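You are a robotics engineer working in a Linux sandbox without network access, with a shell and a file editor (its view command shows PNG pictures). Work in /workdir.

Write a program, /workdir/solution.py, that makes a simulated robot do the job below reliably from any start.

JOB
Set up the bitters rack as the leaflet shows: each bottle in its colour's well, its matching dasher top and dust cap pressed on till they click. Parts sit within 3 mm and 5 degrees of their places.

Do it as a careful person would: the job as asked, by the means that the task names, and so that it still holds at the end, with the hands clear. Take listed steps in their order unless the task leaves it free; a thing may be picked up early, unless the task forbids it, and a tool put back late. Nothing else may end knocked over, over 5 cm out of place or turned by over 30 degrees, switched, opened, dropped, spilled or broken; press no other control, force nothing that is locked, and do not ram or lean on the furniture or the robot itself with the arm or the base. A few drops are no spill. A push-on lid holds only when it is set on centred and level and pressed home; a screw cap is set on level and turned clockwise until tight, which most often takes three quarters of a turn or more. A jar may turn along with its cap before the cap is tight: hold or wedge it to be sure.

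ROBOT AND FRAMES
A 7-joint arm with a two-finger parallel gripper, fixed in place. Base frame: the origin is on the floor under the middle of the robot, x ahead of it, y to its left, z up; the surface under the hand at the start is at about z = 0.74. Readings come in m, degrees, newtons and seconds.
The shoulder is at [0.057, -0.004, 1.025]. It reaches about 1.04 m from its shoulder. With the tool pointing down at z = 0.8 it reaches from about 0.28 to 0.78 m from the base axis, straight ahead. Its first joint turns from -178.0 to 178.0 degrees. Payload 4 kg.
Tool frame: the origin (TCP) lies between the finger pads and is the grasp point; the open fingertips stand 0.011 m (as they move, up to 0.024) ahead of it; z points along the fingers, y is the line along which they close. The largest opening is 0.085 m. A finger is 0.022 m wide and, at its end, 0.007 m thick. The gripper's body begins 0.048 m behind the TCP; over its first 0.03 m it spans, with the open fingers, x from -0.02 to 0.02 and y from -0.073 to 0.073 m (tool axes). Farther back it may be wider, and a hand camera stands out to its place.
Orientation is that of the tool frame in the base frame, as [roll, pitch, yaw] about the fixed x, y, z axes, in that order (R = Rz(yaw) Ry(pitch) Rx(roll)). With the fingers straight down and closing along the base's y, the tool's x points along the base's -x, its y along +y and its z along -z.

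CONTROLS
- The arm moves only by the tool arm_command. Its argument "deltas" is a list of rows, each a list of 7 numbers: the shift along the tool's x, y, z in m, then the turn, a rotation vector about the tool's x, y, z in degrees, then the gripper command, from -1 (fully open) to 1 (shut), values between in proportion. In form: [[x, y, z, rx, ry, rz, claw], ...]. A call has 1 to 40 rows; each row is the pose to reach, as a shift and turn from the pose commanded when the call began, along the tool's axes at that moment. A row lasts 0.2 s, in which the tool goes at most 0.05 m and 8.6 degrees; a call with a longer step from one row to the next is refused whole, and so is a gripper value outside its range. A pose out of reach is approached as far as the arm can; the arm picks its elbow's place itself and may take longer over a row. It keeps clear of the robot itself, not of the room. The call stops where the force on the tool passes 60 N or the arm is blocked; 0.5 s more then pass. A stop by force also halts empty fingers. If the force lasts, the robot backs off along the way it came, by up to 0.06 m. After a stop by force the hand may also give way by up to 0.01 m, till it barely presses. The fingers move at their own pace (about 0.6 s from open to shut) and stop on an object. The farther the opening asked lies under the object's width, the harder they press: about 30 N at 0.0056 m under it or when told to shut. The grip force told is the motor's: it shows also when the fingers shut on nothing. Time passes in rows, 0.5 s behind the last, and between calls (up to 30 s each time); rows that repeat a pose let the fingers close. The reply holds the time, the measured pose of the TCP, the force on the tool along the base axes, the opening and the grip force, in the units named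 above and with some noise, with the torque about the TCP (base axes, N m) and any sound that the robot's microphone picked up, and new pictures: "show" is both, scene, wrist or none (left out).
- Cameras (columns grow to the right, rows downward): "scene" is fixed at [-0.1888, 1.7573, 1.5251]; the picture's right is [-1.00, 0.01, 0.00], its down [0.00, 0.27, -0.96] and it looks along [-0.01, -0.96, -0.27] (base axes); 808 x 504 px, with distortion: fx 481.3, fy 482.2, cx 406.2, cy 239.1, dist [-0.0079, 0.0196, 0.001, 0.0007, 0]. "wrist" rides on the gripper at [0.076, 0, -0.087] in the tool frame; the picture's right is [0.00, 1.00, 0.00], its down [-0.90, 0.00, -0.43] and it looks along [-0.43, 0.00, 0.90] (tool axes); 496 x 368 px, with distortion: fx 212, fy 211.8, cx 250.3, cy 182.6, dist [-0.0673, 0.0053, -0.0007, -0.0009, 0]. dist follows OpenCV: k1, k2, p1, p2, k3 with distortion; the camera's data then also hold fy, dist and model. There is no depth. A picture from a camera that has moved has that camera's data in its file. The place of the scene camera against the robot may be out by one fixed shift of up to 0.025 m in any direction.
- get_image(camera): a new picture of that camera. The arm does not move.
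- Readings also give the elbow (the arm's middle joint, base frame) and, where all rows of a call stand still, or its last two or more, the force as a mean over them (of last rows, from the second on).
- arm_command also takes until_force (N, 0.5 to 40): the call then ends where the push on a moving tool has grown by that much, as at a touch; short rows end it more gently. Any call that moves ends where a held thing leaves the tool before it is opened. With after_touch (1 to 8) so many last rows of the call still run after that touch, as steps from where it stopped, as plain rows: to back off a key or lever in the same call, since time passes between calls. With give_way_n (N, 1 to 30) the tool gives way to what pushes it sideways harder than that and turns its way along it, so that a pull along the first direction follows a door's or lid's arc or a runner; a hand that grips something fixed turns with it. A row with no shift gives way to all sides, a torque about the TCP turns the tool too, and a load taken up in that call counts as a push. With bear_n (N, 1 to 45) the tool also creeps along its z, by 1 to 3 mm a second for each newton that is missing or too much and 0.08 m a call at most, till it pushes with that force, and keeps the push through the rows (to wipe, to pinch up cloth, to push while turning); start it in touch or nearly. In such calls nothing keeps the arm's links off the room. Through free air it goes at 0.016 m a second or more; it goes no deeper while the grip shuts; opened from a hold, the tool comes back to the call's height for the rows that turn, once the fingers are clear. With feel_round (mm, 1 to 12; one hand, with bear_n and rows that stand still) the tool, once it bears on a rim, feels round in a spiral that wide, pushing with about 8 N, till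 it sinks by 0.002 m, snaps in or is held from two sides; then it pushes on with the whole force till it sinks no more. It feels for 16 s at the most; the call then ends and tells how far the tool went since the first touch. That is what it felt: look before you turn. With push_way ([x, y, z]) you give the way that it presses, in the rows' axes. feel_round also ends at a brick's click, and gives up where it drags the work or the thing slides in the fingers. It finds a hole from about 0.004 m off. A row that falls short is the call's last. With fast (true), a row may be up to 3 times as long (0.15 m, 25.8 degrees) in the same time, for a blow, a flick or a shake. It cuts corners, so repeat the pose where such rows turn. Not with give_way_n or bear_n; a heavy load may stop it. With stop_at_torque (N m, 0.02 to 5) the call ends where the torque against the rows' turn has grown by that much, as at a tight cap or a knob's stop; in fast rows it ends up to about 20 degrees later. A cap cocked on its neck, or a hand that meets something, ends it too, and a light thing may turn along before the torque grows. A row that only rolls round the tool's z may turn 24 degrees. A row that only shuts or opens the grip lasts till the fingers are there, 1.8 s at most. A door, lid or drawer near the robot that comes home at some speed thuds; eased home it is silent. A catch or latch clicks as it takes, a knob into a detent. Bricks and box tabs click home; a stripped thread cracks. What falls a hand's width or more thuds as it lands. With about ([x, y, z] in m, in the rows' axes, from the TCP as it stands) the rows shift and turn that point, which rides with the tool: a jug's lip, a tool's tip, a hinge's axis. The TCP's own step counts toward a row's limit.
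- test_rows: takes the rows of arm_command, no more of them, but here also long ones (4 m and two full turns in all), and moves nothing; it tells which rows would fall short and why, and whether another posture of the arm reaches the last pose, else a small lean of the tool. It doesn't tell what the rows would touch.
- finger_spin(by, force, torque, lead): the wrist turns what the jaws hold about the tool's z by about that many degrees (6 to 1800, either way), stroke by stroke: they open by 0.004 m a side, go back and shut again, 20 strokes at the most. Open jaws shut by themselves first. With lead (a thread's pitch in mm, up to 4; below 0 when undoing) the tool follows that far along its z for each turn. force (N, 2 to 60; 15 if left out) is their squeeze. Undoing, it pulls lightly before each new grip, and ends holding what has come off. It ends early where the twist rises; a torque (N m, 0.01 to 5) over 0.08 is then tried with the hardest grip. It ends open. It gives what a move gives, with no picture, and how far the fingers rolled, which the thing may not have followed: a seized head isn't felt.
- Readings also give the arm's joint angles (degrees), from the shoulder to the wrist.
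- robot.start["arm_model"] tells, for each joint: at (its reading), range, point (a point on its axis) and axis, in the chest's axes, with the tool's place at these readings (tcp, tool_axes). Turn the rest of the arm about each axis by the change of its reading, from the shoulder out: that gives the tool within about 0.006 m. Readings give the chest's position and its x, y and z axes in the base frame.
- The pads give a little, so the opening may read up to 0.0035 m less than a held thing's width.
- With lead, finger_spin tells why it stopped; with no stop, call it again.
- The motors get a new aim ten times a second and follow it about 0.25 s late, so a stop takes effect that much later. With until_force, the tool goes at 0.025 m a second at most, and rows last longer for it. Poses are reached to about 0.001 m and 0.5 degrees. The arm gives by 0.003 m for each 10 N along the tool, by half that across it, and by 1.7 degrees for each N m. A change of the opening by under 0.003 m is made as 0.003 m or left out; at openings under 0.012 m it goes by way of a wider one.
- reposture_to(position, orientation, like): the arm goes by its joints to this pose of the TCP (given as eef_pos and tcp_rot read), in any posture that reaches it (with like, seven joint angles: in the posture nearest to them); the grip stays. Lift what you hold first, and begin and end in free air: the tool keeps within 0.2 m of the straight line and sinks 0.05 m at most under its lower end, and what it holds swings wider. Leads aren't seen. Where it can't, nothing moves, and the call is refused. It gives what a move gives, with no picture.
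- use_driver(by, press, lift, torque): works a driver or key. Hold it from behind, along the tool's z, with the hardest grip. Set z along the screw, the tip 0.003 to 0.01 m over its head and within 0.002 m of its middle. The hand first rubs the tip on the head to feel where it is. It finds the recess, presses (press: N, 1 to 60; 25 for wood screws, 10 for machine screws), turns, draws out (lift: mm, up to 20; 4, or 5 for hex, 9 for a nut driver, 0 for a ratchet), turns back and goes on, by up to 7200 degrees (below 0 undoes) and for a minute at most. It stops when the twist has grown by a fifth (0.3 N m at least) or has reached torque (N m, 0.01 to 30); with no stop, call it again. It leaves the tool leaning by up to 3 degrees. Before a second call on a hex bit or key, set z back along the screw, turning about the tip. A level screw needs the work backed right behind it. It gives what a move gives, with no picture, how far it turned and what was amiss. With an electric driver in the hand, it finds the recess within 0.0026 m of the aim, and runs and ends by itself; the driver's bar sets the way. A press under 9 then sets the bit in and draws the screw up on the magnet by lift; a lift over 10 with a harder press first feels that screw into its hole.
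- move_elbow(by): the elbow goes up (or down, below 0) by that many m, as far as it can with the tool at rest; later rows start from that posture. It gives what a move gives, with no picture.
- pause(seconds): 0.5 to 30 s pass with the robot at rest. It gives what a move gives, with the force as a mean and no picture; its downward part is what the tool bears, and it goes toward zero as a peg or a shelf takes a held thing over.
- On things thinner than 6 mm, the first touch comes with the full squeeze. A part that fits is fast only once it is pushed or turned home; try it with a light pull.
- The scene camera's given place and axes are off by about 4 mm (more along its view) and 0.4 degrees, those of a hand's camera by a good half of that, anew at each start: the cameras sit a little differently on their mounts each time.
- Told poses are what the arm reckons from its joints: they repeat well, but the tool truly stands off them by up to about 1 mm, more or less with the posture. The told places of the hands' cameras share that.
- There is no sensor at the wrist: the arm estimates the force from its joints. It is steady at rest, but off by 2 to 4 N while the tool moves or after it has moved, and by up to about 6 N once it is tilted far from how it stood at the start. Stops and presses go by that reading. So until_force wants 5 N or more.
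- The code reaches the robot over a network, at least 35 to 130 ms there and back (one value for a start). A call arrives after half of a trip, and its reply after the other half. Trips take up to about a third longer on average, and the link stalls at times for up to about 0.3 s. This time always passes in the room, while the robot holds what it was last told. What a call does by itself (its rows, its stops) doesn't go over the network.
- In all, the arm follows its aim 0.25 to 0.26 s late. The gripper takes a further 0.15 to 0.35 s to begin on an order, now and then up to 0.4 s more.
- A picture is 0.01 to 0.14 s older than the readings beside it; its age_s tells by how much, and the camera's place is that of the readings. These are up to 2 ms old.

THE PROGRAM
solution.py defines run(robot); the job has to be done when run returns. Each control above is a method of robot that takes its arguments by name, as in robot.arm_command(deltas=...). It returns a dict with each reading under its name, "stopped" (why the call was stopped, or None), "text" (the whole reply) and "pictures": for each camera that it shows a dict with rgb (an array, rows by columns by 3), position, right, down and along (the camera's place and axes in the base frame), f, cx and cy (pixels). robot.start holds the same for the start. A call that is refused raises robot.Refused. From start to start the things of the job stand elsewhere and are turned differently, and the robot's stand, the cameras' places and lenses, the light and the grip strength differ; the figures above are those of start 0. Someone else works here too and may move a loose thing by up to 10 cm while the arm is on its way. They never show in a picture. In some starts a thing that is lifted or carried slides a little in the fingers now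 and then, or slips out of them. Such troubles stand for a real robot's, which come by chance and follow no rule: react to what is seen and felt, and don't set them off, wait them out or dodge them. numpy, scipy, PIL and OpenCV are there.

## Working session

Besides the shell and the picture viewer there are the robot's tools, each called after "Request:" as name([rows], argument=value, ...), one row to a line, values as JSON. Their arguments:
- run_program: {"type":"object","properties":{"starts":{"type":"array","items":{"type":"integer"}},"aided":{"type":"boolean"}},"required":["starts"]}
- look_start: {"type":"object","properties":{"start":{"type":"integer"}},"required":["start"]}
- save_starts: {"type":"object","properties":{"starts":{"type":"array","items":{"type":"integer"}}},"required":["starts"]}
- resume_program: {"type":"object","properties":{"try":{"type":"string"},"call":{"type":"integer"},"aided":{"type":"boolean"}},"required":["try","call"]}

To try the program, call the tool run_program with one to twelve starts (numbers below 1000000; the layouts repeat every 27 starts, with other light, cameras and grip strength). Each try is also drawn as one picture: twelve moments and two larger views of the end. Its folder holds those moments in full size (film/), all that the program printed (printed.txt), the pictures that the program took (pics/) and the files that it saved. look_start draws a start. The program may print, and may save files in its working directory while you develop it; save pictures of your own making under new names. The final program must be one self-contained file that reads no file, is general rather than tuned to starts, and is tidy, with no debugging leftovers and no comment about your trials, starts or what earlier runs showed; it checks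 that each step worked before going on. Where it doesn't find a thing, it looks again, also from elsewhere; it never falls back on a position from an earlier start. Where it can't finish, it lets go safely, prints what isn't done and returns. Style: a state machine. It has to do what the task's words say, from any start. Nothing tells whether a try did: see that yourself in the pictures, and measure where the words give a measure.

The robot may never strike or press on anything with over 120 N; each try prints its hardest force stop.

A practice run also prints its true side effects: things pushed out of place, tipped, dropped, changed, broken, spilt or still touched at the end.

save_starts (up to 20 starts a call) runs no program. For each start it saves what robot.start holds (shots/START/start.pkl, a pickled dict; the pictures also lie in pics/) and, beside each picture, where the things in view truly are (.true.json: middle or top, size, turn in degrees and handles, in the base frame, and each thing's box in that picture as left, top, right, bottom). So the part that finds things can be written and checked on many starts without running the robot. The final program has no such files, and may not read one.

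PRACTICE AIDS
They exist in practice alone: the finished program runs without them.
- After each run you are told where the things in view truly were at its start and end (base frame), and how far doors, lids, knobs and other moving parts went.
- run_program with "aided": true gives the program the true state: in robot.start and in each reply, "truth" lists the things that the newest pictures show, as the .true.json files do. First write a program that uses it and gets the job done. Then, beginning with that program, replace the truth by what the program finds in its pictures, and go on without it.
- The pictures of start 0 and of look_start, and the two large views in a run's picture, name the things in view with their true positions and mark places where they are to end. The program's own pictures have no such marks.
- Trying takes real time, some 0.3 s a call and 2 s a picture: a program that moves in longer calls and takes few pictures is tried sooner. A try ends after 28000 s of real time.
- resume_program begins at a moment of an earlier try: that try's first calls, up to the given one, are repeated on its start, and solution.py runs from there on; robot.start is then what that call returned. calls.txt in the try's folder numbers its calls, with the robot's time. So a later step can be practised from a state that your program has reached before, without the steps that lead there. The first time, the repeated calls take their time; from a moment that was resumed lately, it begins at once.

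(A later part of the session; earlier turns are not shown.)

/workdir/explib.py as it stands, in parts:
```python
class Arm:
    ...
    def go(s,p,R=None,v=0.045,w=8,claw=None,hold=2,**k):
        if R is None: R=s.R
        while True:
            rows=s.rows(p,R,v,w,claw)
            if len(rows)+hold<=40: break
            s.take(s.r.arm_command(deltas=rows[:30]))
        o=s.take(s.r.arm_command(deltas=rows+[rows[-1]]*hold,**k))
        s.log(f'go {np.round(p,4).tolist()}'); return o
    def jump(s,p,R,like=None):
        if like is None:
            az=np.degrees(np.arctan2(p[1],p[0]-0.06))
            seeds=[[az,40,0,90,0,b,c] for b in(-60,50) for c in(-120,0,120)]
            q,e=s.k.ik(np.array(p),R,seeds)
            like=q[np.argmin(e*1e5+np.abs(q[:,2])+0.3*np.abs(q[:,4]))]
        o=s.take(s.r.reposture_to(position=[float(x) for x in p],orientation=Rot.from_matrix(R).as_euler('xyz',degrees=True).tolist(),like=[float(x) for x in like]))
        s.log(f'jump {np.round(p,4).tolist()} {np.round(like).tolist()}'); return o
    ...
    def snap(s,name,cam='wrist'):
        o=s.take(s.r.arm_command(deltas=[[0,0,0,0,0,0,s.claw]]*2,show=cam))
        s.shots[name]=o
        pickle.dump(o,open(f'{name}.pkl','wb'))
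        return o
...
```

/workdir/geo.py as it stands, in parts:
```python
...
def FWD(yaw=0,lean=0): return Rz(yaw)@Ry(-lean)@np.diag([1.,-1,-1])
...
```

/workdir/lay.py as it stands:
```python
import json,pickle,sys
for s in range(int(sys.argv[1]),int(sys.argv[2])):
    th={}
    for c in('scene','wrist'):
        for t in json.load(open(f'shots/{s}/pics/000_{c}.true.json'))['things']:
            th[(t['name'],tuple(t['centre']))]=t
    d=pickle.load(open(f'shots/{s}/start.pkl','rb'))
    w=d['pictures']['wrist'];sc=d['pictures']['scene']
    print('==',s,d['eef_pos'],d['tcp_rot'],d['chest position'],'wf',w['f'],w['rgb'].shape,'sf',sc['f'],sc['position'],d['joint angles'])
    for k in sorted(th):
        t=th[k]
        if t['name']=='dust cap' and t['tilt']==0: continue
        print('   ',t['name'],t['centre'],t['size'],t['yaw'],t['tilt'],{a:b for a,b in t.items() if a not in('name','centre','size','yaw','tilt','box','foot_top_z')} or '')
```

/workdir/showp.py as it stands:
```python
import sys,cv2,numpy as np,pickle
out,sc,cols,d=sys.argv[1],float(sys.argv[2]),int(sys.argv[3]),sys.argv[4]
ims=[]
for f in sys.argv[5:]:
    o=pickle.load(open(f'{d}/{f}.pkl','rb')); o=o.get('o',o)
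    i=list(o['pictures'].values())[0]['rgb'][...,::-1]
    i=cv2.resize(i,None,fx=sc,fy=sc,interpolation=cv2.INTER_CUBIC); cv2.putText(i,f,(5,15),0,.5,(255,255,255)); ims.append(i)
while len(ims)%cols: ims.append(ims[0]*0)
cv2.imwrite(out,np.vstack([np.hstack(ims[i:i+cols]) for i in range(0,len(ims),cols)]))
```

Request:
resume_program(try="runs/007_start7", call=53, aided=true)

```text
start 7: the program ran to its end; ended at 170 s after 52 calls; force stops 0; side effects: none; picture: runs/008_start7/film.png
truly, at the start (base frame, m): bitters bottle middle [0.581, 0.084, 0.804], turned -101.0 degrees; bitters bottle middle [0.583, 0.195, 0.804], turned -167.0 degrees; bitters bottle middle [0.401, -0.152, 0.804], turned -18.0 degrees; bitters bottle middle [0.379, -0.057, 0.804], turned 163.0 degrees; dasher top middle [0.745, -0.077, 0.756], turned -95.0 degrees; dust cap middle [0.576, -0.463, 0.777], turned -101.0 degrees; dasher top middle [0.509, -0.333, 0.753], turned 20.0 degrees; dust cap middle [0.567, -0.51, 0.777], turned -101.0 degrees; dasher top middle [0.652, -0.351, 0.753], turned 44.0 degrees; dust cap middle [0.558, -0.557, 0.777], turned -101.0 degrees; dasher top middle [0.346, -0.539, 0.753], turned -171.0 degrees; dust cap middle [0.585, -0.415, 0.777], turned -101.0 degrees
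truly, at the end (base frame, m): bitters bottle middle [0.581, 0.084, 0.804], turned -101.0 degrees; bitters bottle middle [0.631, -0.103, 0.814], turned -167.0 degrees; bitters bottle middle [0.401, -0.152, 0.804], turned -18.0 degrees; bitters bottle middle [0.379, -0.057, 0.804], turned 163.0 degrees; dasher top middle [0.745, -0.077, 0.756], turned -95.0 degrees; dust cap middle [0.576, -0.463, 0.777], turned -101.0 degrees; dasher top middle [0.631, -0.103, 0.888], turned -179.0 degrees; dust cap middle [0.631, -0.103, 0.905], turned -91.0 degrees; dasher top middle [0.652, -0.351, 0.753], turned 44.0 degrees; dust cap middle [0.558, -0.557, 0.777], turned -101.0 degrees; dasher top middle [0.346, -0.539, 0.753], turned -171.0 degrees; dust cap middle [0.585, -0.415, 0.777], turned -101.0 degrees; drying block middle [0.601, -0.492, 0.756], turned -101.0 degrees
31, -0.103, 0.934], 0)]
[0.6311, -0.1029, 0.949] [-179.9, 0.1, -0.2] [1.27, -0.01, 2.86] 0.016 None {} [([0.631, -0.103, 0.888], 0), ([0.631, -0.103, 0.928], 0)]
[0.6313, -0.103, 0.9432] [-179.9, 0.1, -0.2] [1.8, -0.72, 2.61] 0.016 None {} [([0.631, -0.103, 0.888], 0), ([0.631, -0.103, 0.922], 0)]
[0.6306, -0.1028, 0.937] [-180.0, 0.1, -0.2] [1.35, -0.6, 1.87] 0.016 None {} [([0.631, -0.103, 0.888], 0), ([0.63, -0.103, 0.916], 0)]
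[0.6307, -0.1031, 0.9308] [-180.0, 0.1, -0.2] [0.61, -1.09, 0.96] 0.016 None {} [([0.631, -0.103, 0.888], 0), ([0.631, -0.103, 0.91], 0)]
[0.6309, -0.1031, 0.9287] [-180.0, 0.1, -0.2] [0.97, -1.55, 1.02] 0.016 None {} [([0.631, -0.103, 0.888], 0), ([0.631, -0.103, 0.908], 0)]
[0.6309, -0.103, 0.9271] [-180.0, 0.1, -0.2] [1.17, -1.73, 2.35] 0.016 None {} [([0.631, -0.103, 0.888], 0), ([0.631, -0.103, 0.906], 0)]
[0.631, -0.103, 0.927] [-180.0, 0.0, -0.2] [0.73, -1.66, 4.8] 0.016 None {} [([0.631, -0.103, 0.888], 0), ([0.631, -0.103, 0.906], 0)]
[0.6313, -0.1031, 0.927] [-180.0, 0.0, -0.2] [0.18, -1.41, 7.73] 0.016 None {} [([0.631, -0.103, 0.888], 0), ([0.631, -0.103, 0.906], 0)]
[0.6311, -0.1031, 0.9269] [180.0, -0.2, -0.2] [0.27, -1.24, 10.27] 0.016 None {} [([0.631, -0.103, 0.888], 0), ([0.631, -0.103, 0.906], 0)]
[0.6314, -0.1033, 0.9269] [180.0, -0.3, -0.2] [-1.15, -0.75, 13.18] 0.016 None {} [([0.631, -0.103, 0.888], 0), ([0.632, -0.103, 0.906], 0)]
[0.6315, -0.1034, 0.9269] [180.0, -0.3, -0.2] [-1.23, -0.61, 15.81] 0.016 None {} [([0.631, -0.103, 0.888], 0), ([0.632, -0.103, 0.906], 0)]
[0.6315, -0.1034, 0.9252] [-180.0, -0.4, -0.2] [-1.15, -0.78, 16.77] 0.016 None {'heard': 'snap'} [([0.631, -0.103, 0.888], 0), ([0.631, -0.103, 0.905], 1)]
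[0.6317, -0.1037, 0.9248] [-180.0, -0.5, -0.2] [-1.34, -0.59, 17.58] 0.016 None {} [([0.631, -0.103, 0.888], 0), ([0.631, -0.103, 0.905], 1)]
[0.6317, -0.1036, 0.9248] [-180.0, -0.4, -0.2] None 0.016 None {} [([0.631, -0.103, 0.888], 0), ([0.631, -0.103, 0.905], 1)]
grip 0.04 [0.6323, -0.1035, 0.9248] [-180.0, -0.4, -0.2] F [1.2, -1.2, 1.3] T [0.16, 0.16, 0.1] w 0.0399 0.2 None [-3, 42, 14, 67, -10, 71, 17] t 166.3 {'mean force': [1.12, -1.13, 1.25]}
go [0.6305, -0.1035, 0.97] [0.6297, -0.103, 0.9624] [-179.9, 0.0, -0.2] F [0.6, -0.8, 2.0] T [0.1, 0.1, -0.15] w 0.0399 0.1 None [-3, 41, 15, 63, -10, 77, 16] t 167.6 {'mean force': [0.42, -0.97, 2.49]}
[0.6296, -0.1029, 0.9623] [-179.9, 0.0, -0.2] [0.61, -0.98, 1.86] 0.0399 None {} [([0.631, -0.103, 0.888], 0), ([0.631, -0.103, 0.905], 0)]
```

```bash
cd /workdir; sed 's/T \[[^]]*\]//; s/, "joints.*//; s/(\[0.631, -0.103, 0.814\], 0),//' runs/008_start7/printed.txt | head -22 | cut -c1-200; python3 showp.py tmp/a.png 1 4 runs/008_start7 p0 p1 k0 k1 k2 k3 k4
```

```text
go [0.617, -0.1035, 0.9946] [0.6173, -0.1033, 0.9951] [179.7, -70.0, 0.1] F [0.4, 2.7, 2.1]  w 0.0423 0.0 None [-21, 27, 0, 135, 25, -54, -8] t 94.2 {'mean force': [0.72, 2.88, 2.33]}
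jump [0.6305, -0.1035, 0.98] [-7, 40, 7, 58, -4, 83, 13] [0.6304, -0.1034, 0.9801] [-179.9, -0.1, 0.0] F [-0.1, 0.9, 1.8]  w 0.0423 0.0 None [-6, 40, 9, 61, -6, 80, 14] t 101.6 
grip 0.014 [0.6305, -0.1035, 0.98] [-179.9, -0.1, 0.0] F [-0.3, 0.7, 1.9]  w 0.0136 0.0 None [-6, 40, 9, 61, -6, 80, 14] t 103.6 {'mean force': [-0.22, 0.89, 1.83]}
go [0.6305, -0.1035, 0.95] [0.6305, -0.1037, 0.9501] [-179.9, 0.0, 0.0] F [1.4, -0.3, 1.5]  w 0.0136 0.0 None [-6, 41, 9, 64, -6, 75, 14] t 104.8 {'mean force': [1.44, 0.15, 1.05]}
go [0.6305, -0.1035, 0.92] [0.6303, -0.1036, 0.9195] [-179.9, 0.0, 0.0] F [0.5, -1.0, 2.1]  w 0.0136 0.0 None [-6, 42, 8, 68, -6, 70, 15] t 106.9 {'mean force': [1.02, -0.69, 1.17]}
[0.6304, -0.1036, 0.9197] [-179.9, -0.1, 0.0] None 0.0136 None {} [([0.631, -0.104, 0.889], 0)]
[0.6304, -0.1038, 0.9178] [-179.9, 0.0, 0.0] [0.24, -0.78, 2.52] 0.0136 None {} [([0.631, -0.104, 0.889], 0)]
[0.6304, -0.104, 0.916] [-179.9, 0.0, 0.0] [-0.31, -0.52, 2.79] 0.0136 None {} [([0.631, -0.104, 0.889], 0)]
[0.6306, -0.1041, 0.9156] [-179.9, -0.1, 0.0] [-0.39, -0.65, 5.55] 0.0136 None {} [([0.631, -0.104, 0.889], 0)]
[0.6307, -0.1042, 0.9155] [-179.9, -0.2, 0.0] [-1.09, -0.6, 7.65] 0.0136 None {} [([0.631, -0.104, 0.889], 0)]
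[0.631, -0.1038, 0.9157] [180.0, -0.2, -0.1] [-1.87, -0.97, 10.24] 0.0136 None {} [([0.631, -0.103, 0.889], 0)]
[0.6307, -0.104, 0.9156] [-179.9, -0.4, 0.0] [-1.56, -0.26, 12.89] 0.0136 None {} [([0.631, -0.104, 0.889], 0)]
[0.631, -0.1041, 0.9156] [-179.9, -0.4, 0.0] [-2.05, -0.04, 16.01] 0.0136 None {} [([0.631, -0.104, 0.889], 0)]
[0.631, -0.1038, 0.9155] [180.0, -0.5, 0.0] [-2.76, -0.56, 18.67] 0.0136 None {} [([0.631, -0.103, 0.889], 0)]
[0.6308, -0.1038, 0.9142] [-179.9, -0.5, 0.0] [-3.37, 0.08, 20.86] 0.0136 None {'heard': 'snap'} [([0.631, -0.103, 0.888], 0)]
go [0.6305, -0.1035, 0.96] [0.6303, -0.1028, 0.9482] [-179.9, -0.1, 0.0] F [0.5, -0.1, 1.7]  w 0.0136 0.0 None [-6, 41, 8, 65, -6, 75, 14] t 119.8 {'mean force': [0.26, 0.12, 1.97]}
go [0.6305, -0.1035, 0.99] [0.6306, -0.1038, 0.9901] [-179.9, -0.1, 0.0] F [0.7, -1.3, 1.1]  w 0.0136 0.1 None [-7, 40, 8, 59, -6, 81, 14] t 122.0 {'mean force': [0.23, -1.21, 1.95]}
go [0.567, -0.51, 0.95] [0.572, -0.4725, 0.9538] [179.9, -0.2, -9.9] F [-0.5, 0.3, 2.2]  w 0.0136 0.0 None [-43, 70, 14, 2, -14, 108, 33] t 125.8 {'out of reach, approached as far as the arm can': 'ro
grip 0.04 [0.572, -0.4724, 0.9537] [179.9, -0.2, -9.9] F [-0.4, 0.2, 2.1]  w 0.0405 0.0 None [-43, 70, 14, 2, -14, 108, 33] t 127.6 {'mean force': [-0.43, 0.17, 2.18]}
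go [0.567, -0.51, 0.83] [0.5664, -0.5097, 0.8299] [179.9, -0.2, -9.9] F [-0.2, 0.9, 2.8]  w 0.0405 0.1 None [-43, 73, 14, 18, -14, 89, 38] t 129.3 {'mean force': [-0.02, 0.19, 1.58]}
go [0.567, -0.51, 0.798] [0.5675, -0.5103, 0.7983] [179.9, -0.2, -9.9] F [0.7, 0.0, 2.2]  w 0.0405 0.1 None [-43, 74, 14, 21, -13, 85, 38] t 131.5 {'mean force': [0.14, 0.64, 1.46]}
[0.5675, -0.5102, 0.7986] [179.9, -0.2, -9.9] None 0.0405 None {} [([0.631, -0.103, 0.888], 0), ([0.857, -0.5, 0.873], 0)]
```

View /workdir/tmp/a.png

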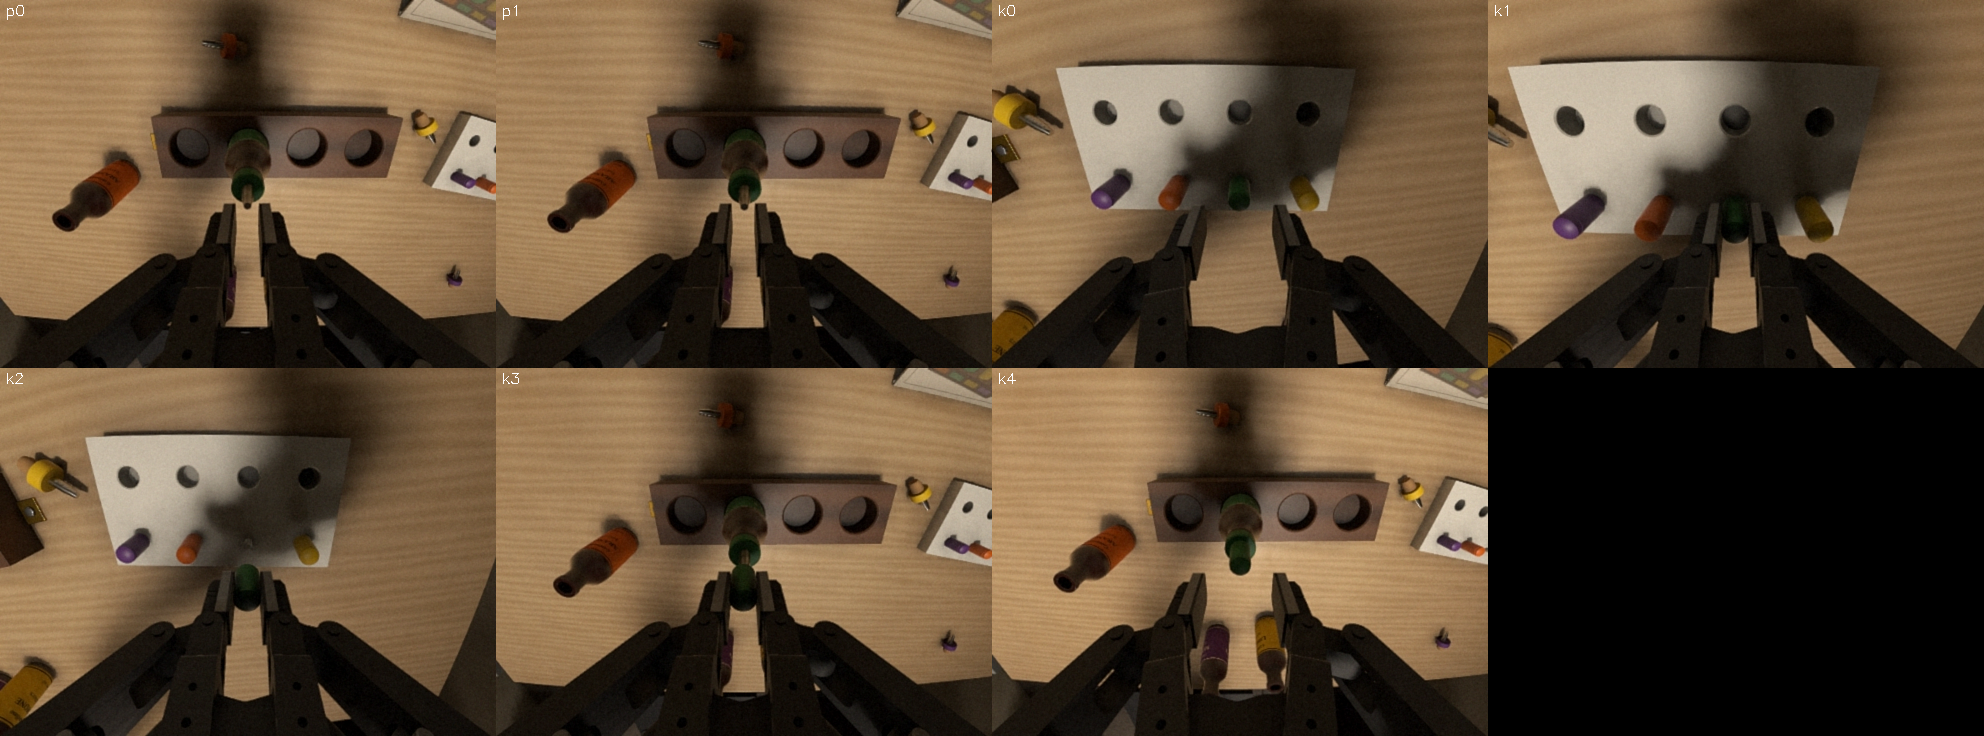

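```bash
cd /workdir; python3 lay.py 27 30 | head -24; cat > e6.py <<'E'
def run(robot):
    a=Arm(robot)
    views=[(az,0.38,1.02,25) for az in(50,20,-10,-40,-70)]+[(az,0.60,1.03,20) for az in(-60,-35,-10,15,40)]
    if robot.start['eef_pos'][1]<-0.1: views=views[4::-1]+views[:4:-1]
    for i,(az,r,z,lean) in enumerate(views):
        p=np.array([0.06+(r-0.06)*np.cos(np.radians(az)),(r-0.06)*np.sin(np.radians(az)),z]); R=FWD(az,lean)
        if i==0: a.jump(p,R); o=a.snap('s0')
        else:
            o=a.go(p,R,hold=3,show='wrist'); pickle.dump(o,open(f's{i}.pkl','wb'))
E
cat geo.py explib.py e6.py > solution.py
```

```text
== 27 [0.459, -0.0293, 1.0831] [179.9, 0.0, 179.8] [-0.0001, -0.0001, 1.0246] wf 212.0 (368, 496, 3) sf 497.3 [-0.0863  1.633   1.9062] [123.4, -43.3, 78.7, 87.3, 42.9, 99.6, 140.1]
    bitters bottle [0.488, -0.022, 0.804] [0.047, 0.047, 0.128] 160.0 0 
    bitters bottle [0.582, 0.14, 0.804] [0.047, 0.047, 0.128] -46.0 0 
    bitters bottle [0.605, 0.244, 0.804] [0.047, 0.047, 0.128] -120.0 0 
    bitters bottle [0.711, 0.316, 0.804] [0.047, 0.047, 0.128] 166.0 0 
    dasher top [0.464, -0.331, 0.756] [0.026, 0.026, 0.052] 44.0 66 
    dasher top [0.486, -0.267, 0.753] [0.026, 0.026, 0.052] 5.0 90 
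    dasher top [0.549, -0.133, 0.753] [0.026, 0.026, 0.052] 113.0 90 
    dasher top [0.751, -0.214, 0.753] [0.026, 0.026, 0.052] -175.0 90 
== 28 [0.456, -0.0551, 1.0469] [180.0, -0.1, -180.0] [-0.0001, -0.0001, 1.0248] wf 212.0 (368, 496, 3) sf 414.9 [-1.2659  1.8721  2.0208] [119.5, -46.2, 79.3, 92.8, 45.4, 95.8, 141.0]
    bitters bottle [0.527, 0.008, 0.804] [0.047, 0.047, 0.128] -28.0 0 
    bitters bottle [0.539, 0.24, 0.804] [0.047, 0.047, 0.128] 127.0 0 
    bitters bottle [0.701, 0.055, 0.804] [0.047, 0.047, 0.128] -19.0 0 
    bitters bottle [0.812, 0.276, 0.804] [0.047, 0.047, 0.128] 21.0 0 
    dasher top [0.435, -0.028, 0.756] [0.026, 0.026, 0.052] 137.0 66 
    dasher top [0.437, -0.296, 0.753] [0.026, 0.026, 0.052] -140.0 90 
    dasher top [0.513, -0.439, 0.753] [0.026, 0.026, 0.052] -4.0 90 
    dasher top [0.54, -0.134, 0.753] [0.026, 0.026, 0.052] -96.0 90 
    drying block [0.604, -0.285, 0.756] [0.2, 0.11, 0.032] -86.0 0 
== 29 [0.4533, -0.0771, 1.0669] [180.0, 0.0, 180.0] [0.0, -0.0002, 1.0247] wf 212.0 (368, 496, 3) sf 319.4 [-0.3642  1.519   1.497 ] [6.8, 12.7, 23.1, 88.9, -5.1, 79.4, -163.2]
    bitters bottle [0.632, 0.143, 0.804] [0.047, 0.047, 0.128] -177.0 0 
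    bitters bottle [0.639, 0.211, 0.804] [0.047, 0.047, 0.128] 105.0 0 
    bitters bottle [0.763, 0.066, 0.804] [0.047, 0.047, 0.128] -117.0 0 
    bitters bottle [0.863, 0.284, 0.804] [0.047, 0.047, 0.128] -61.0 0 
```

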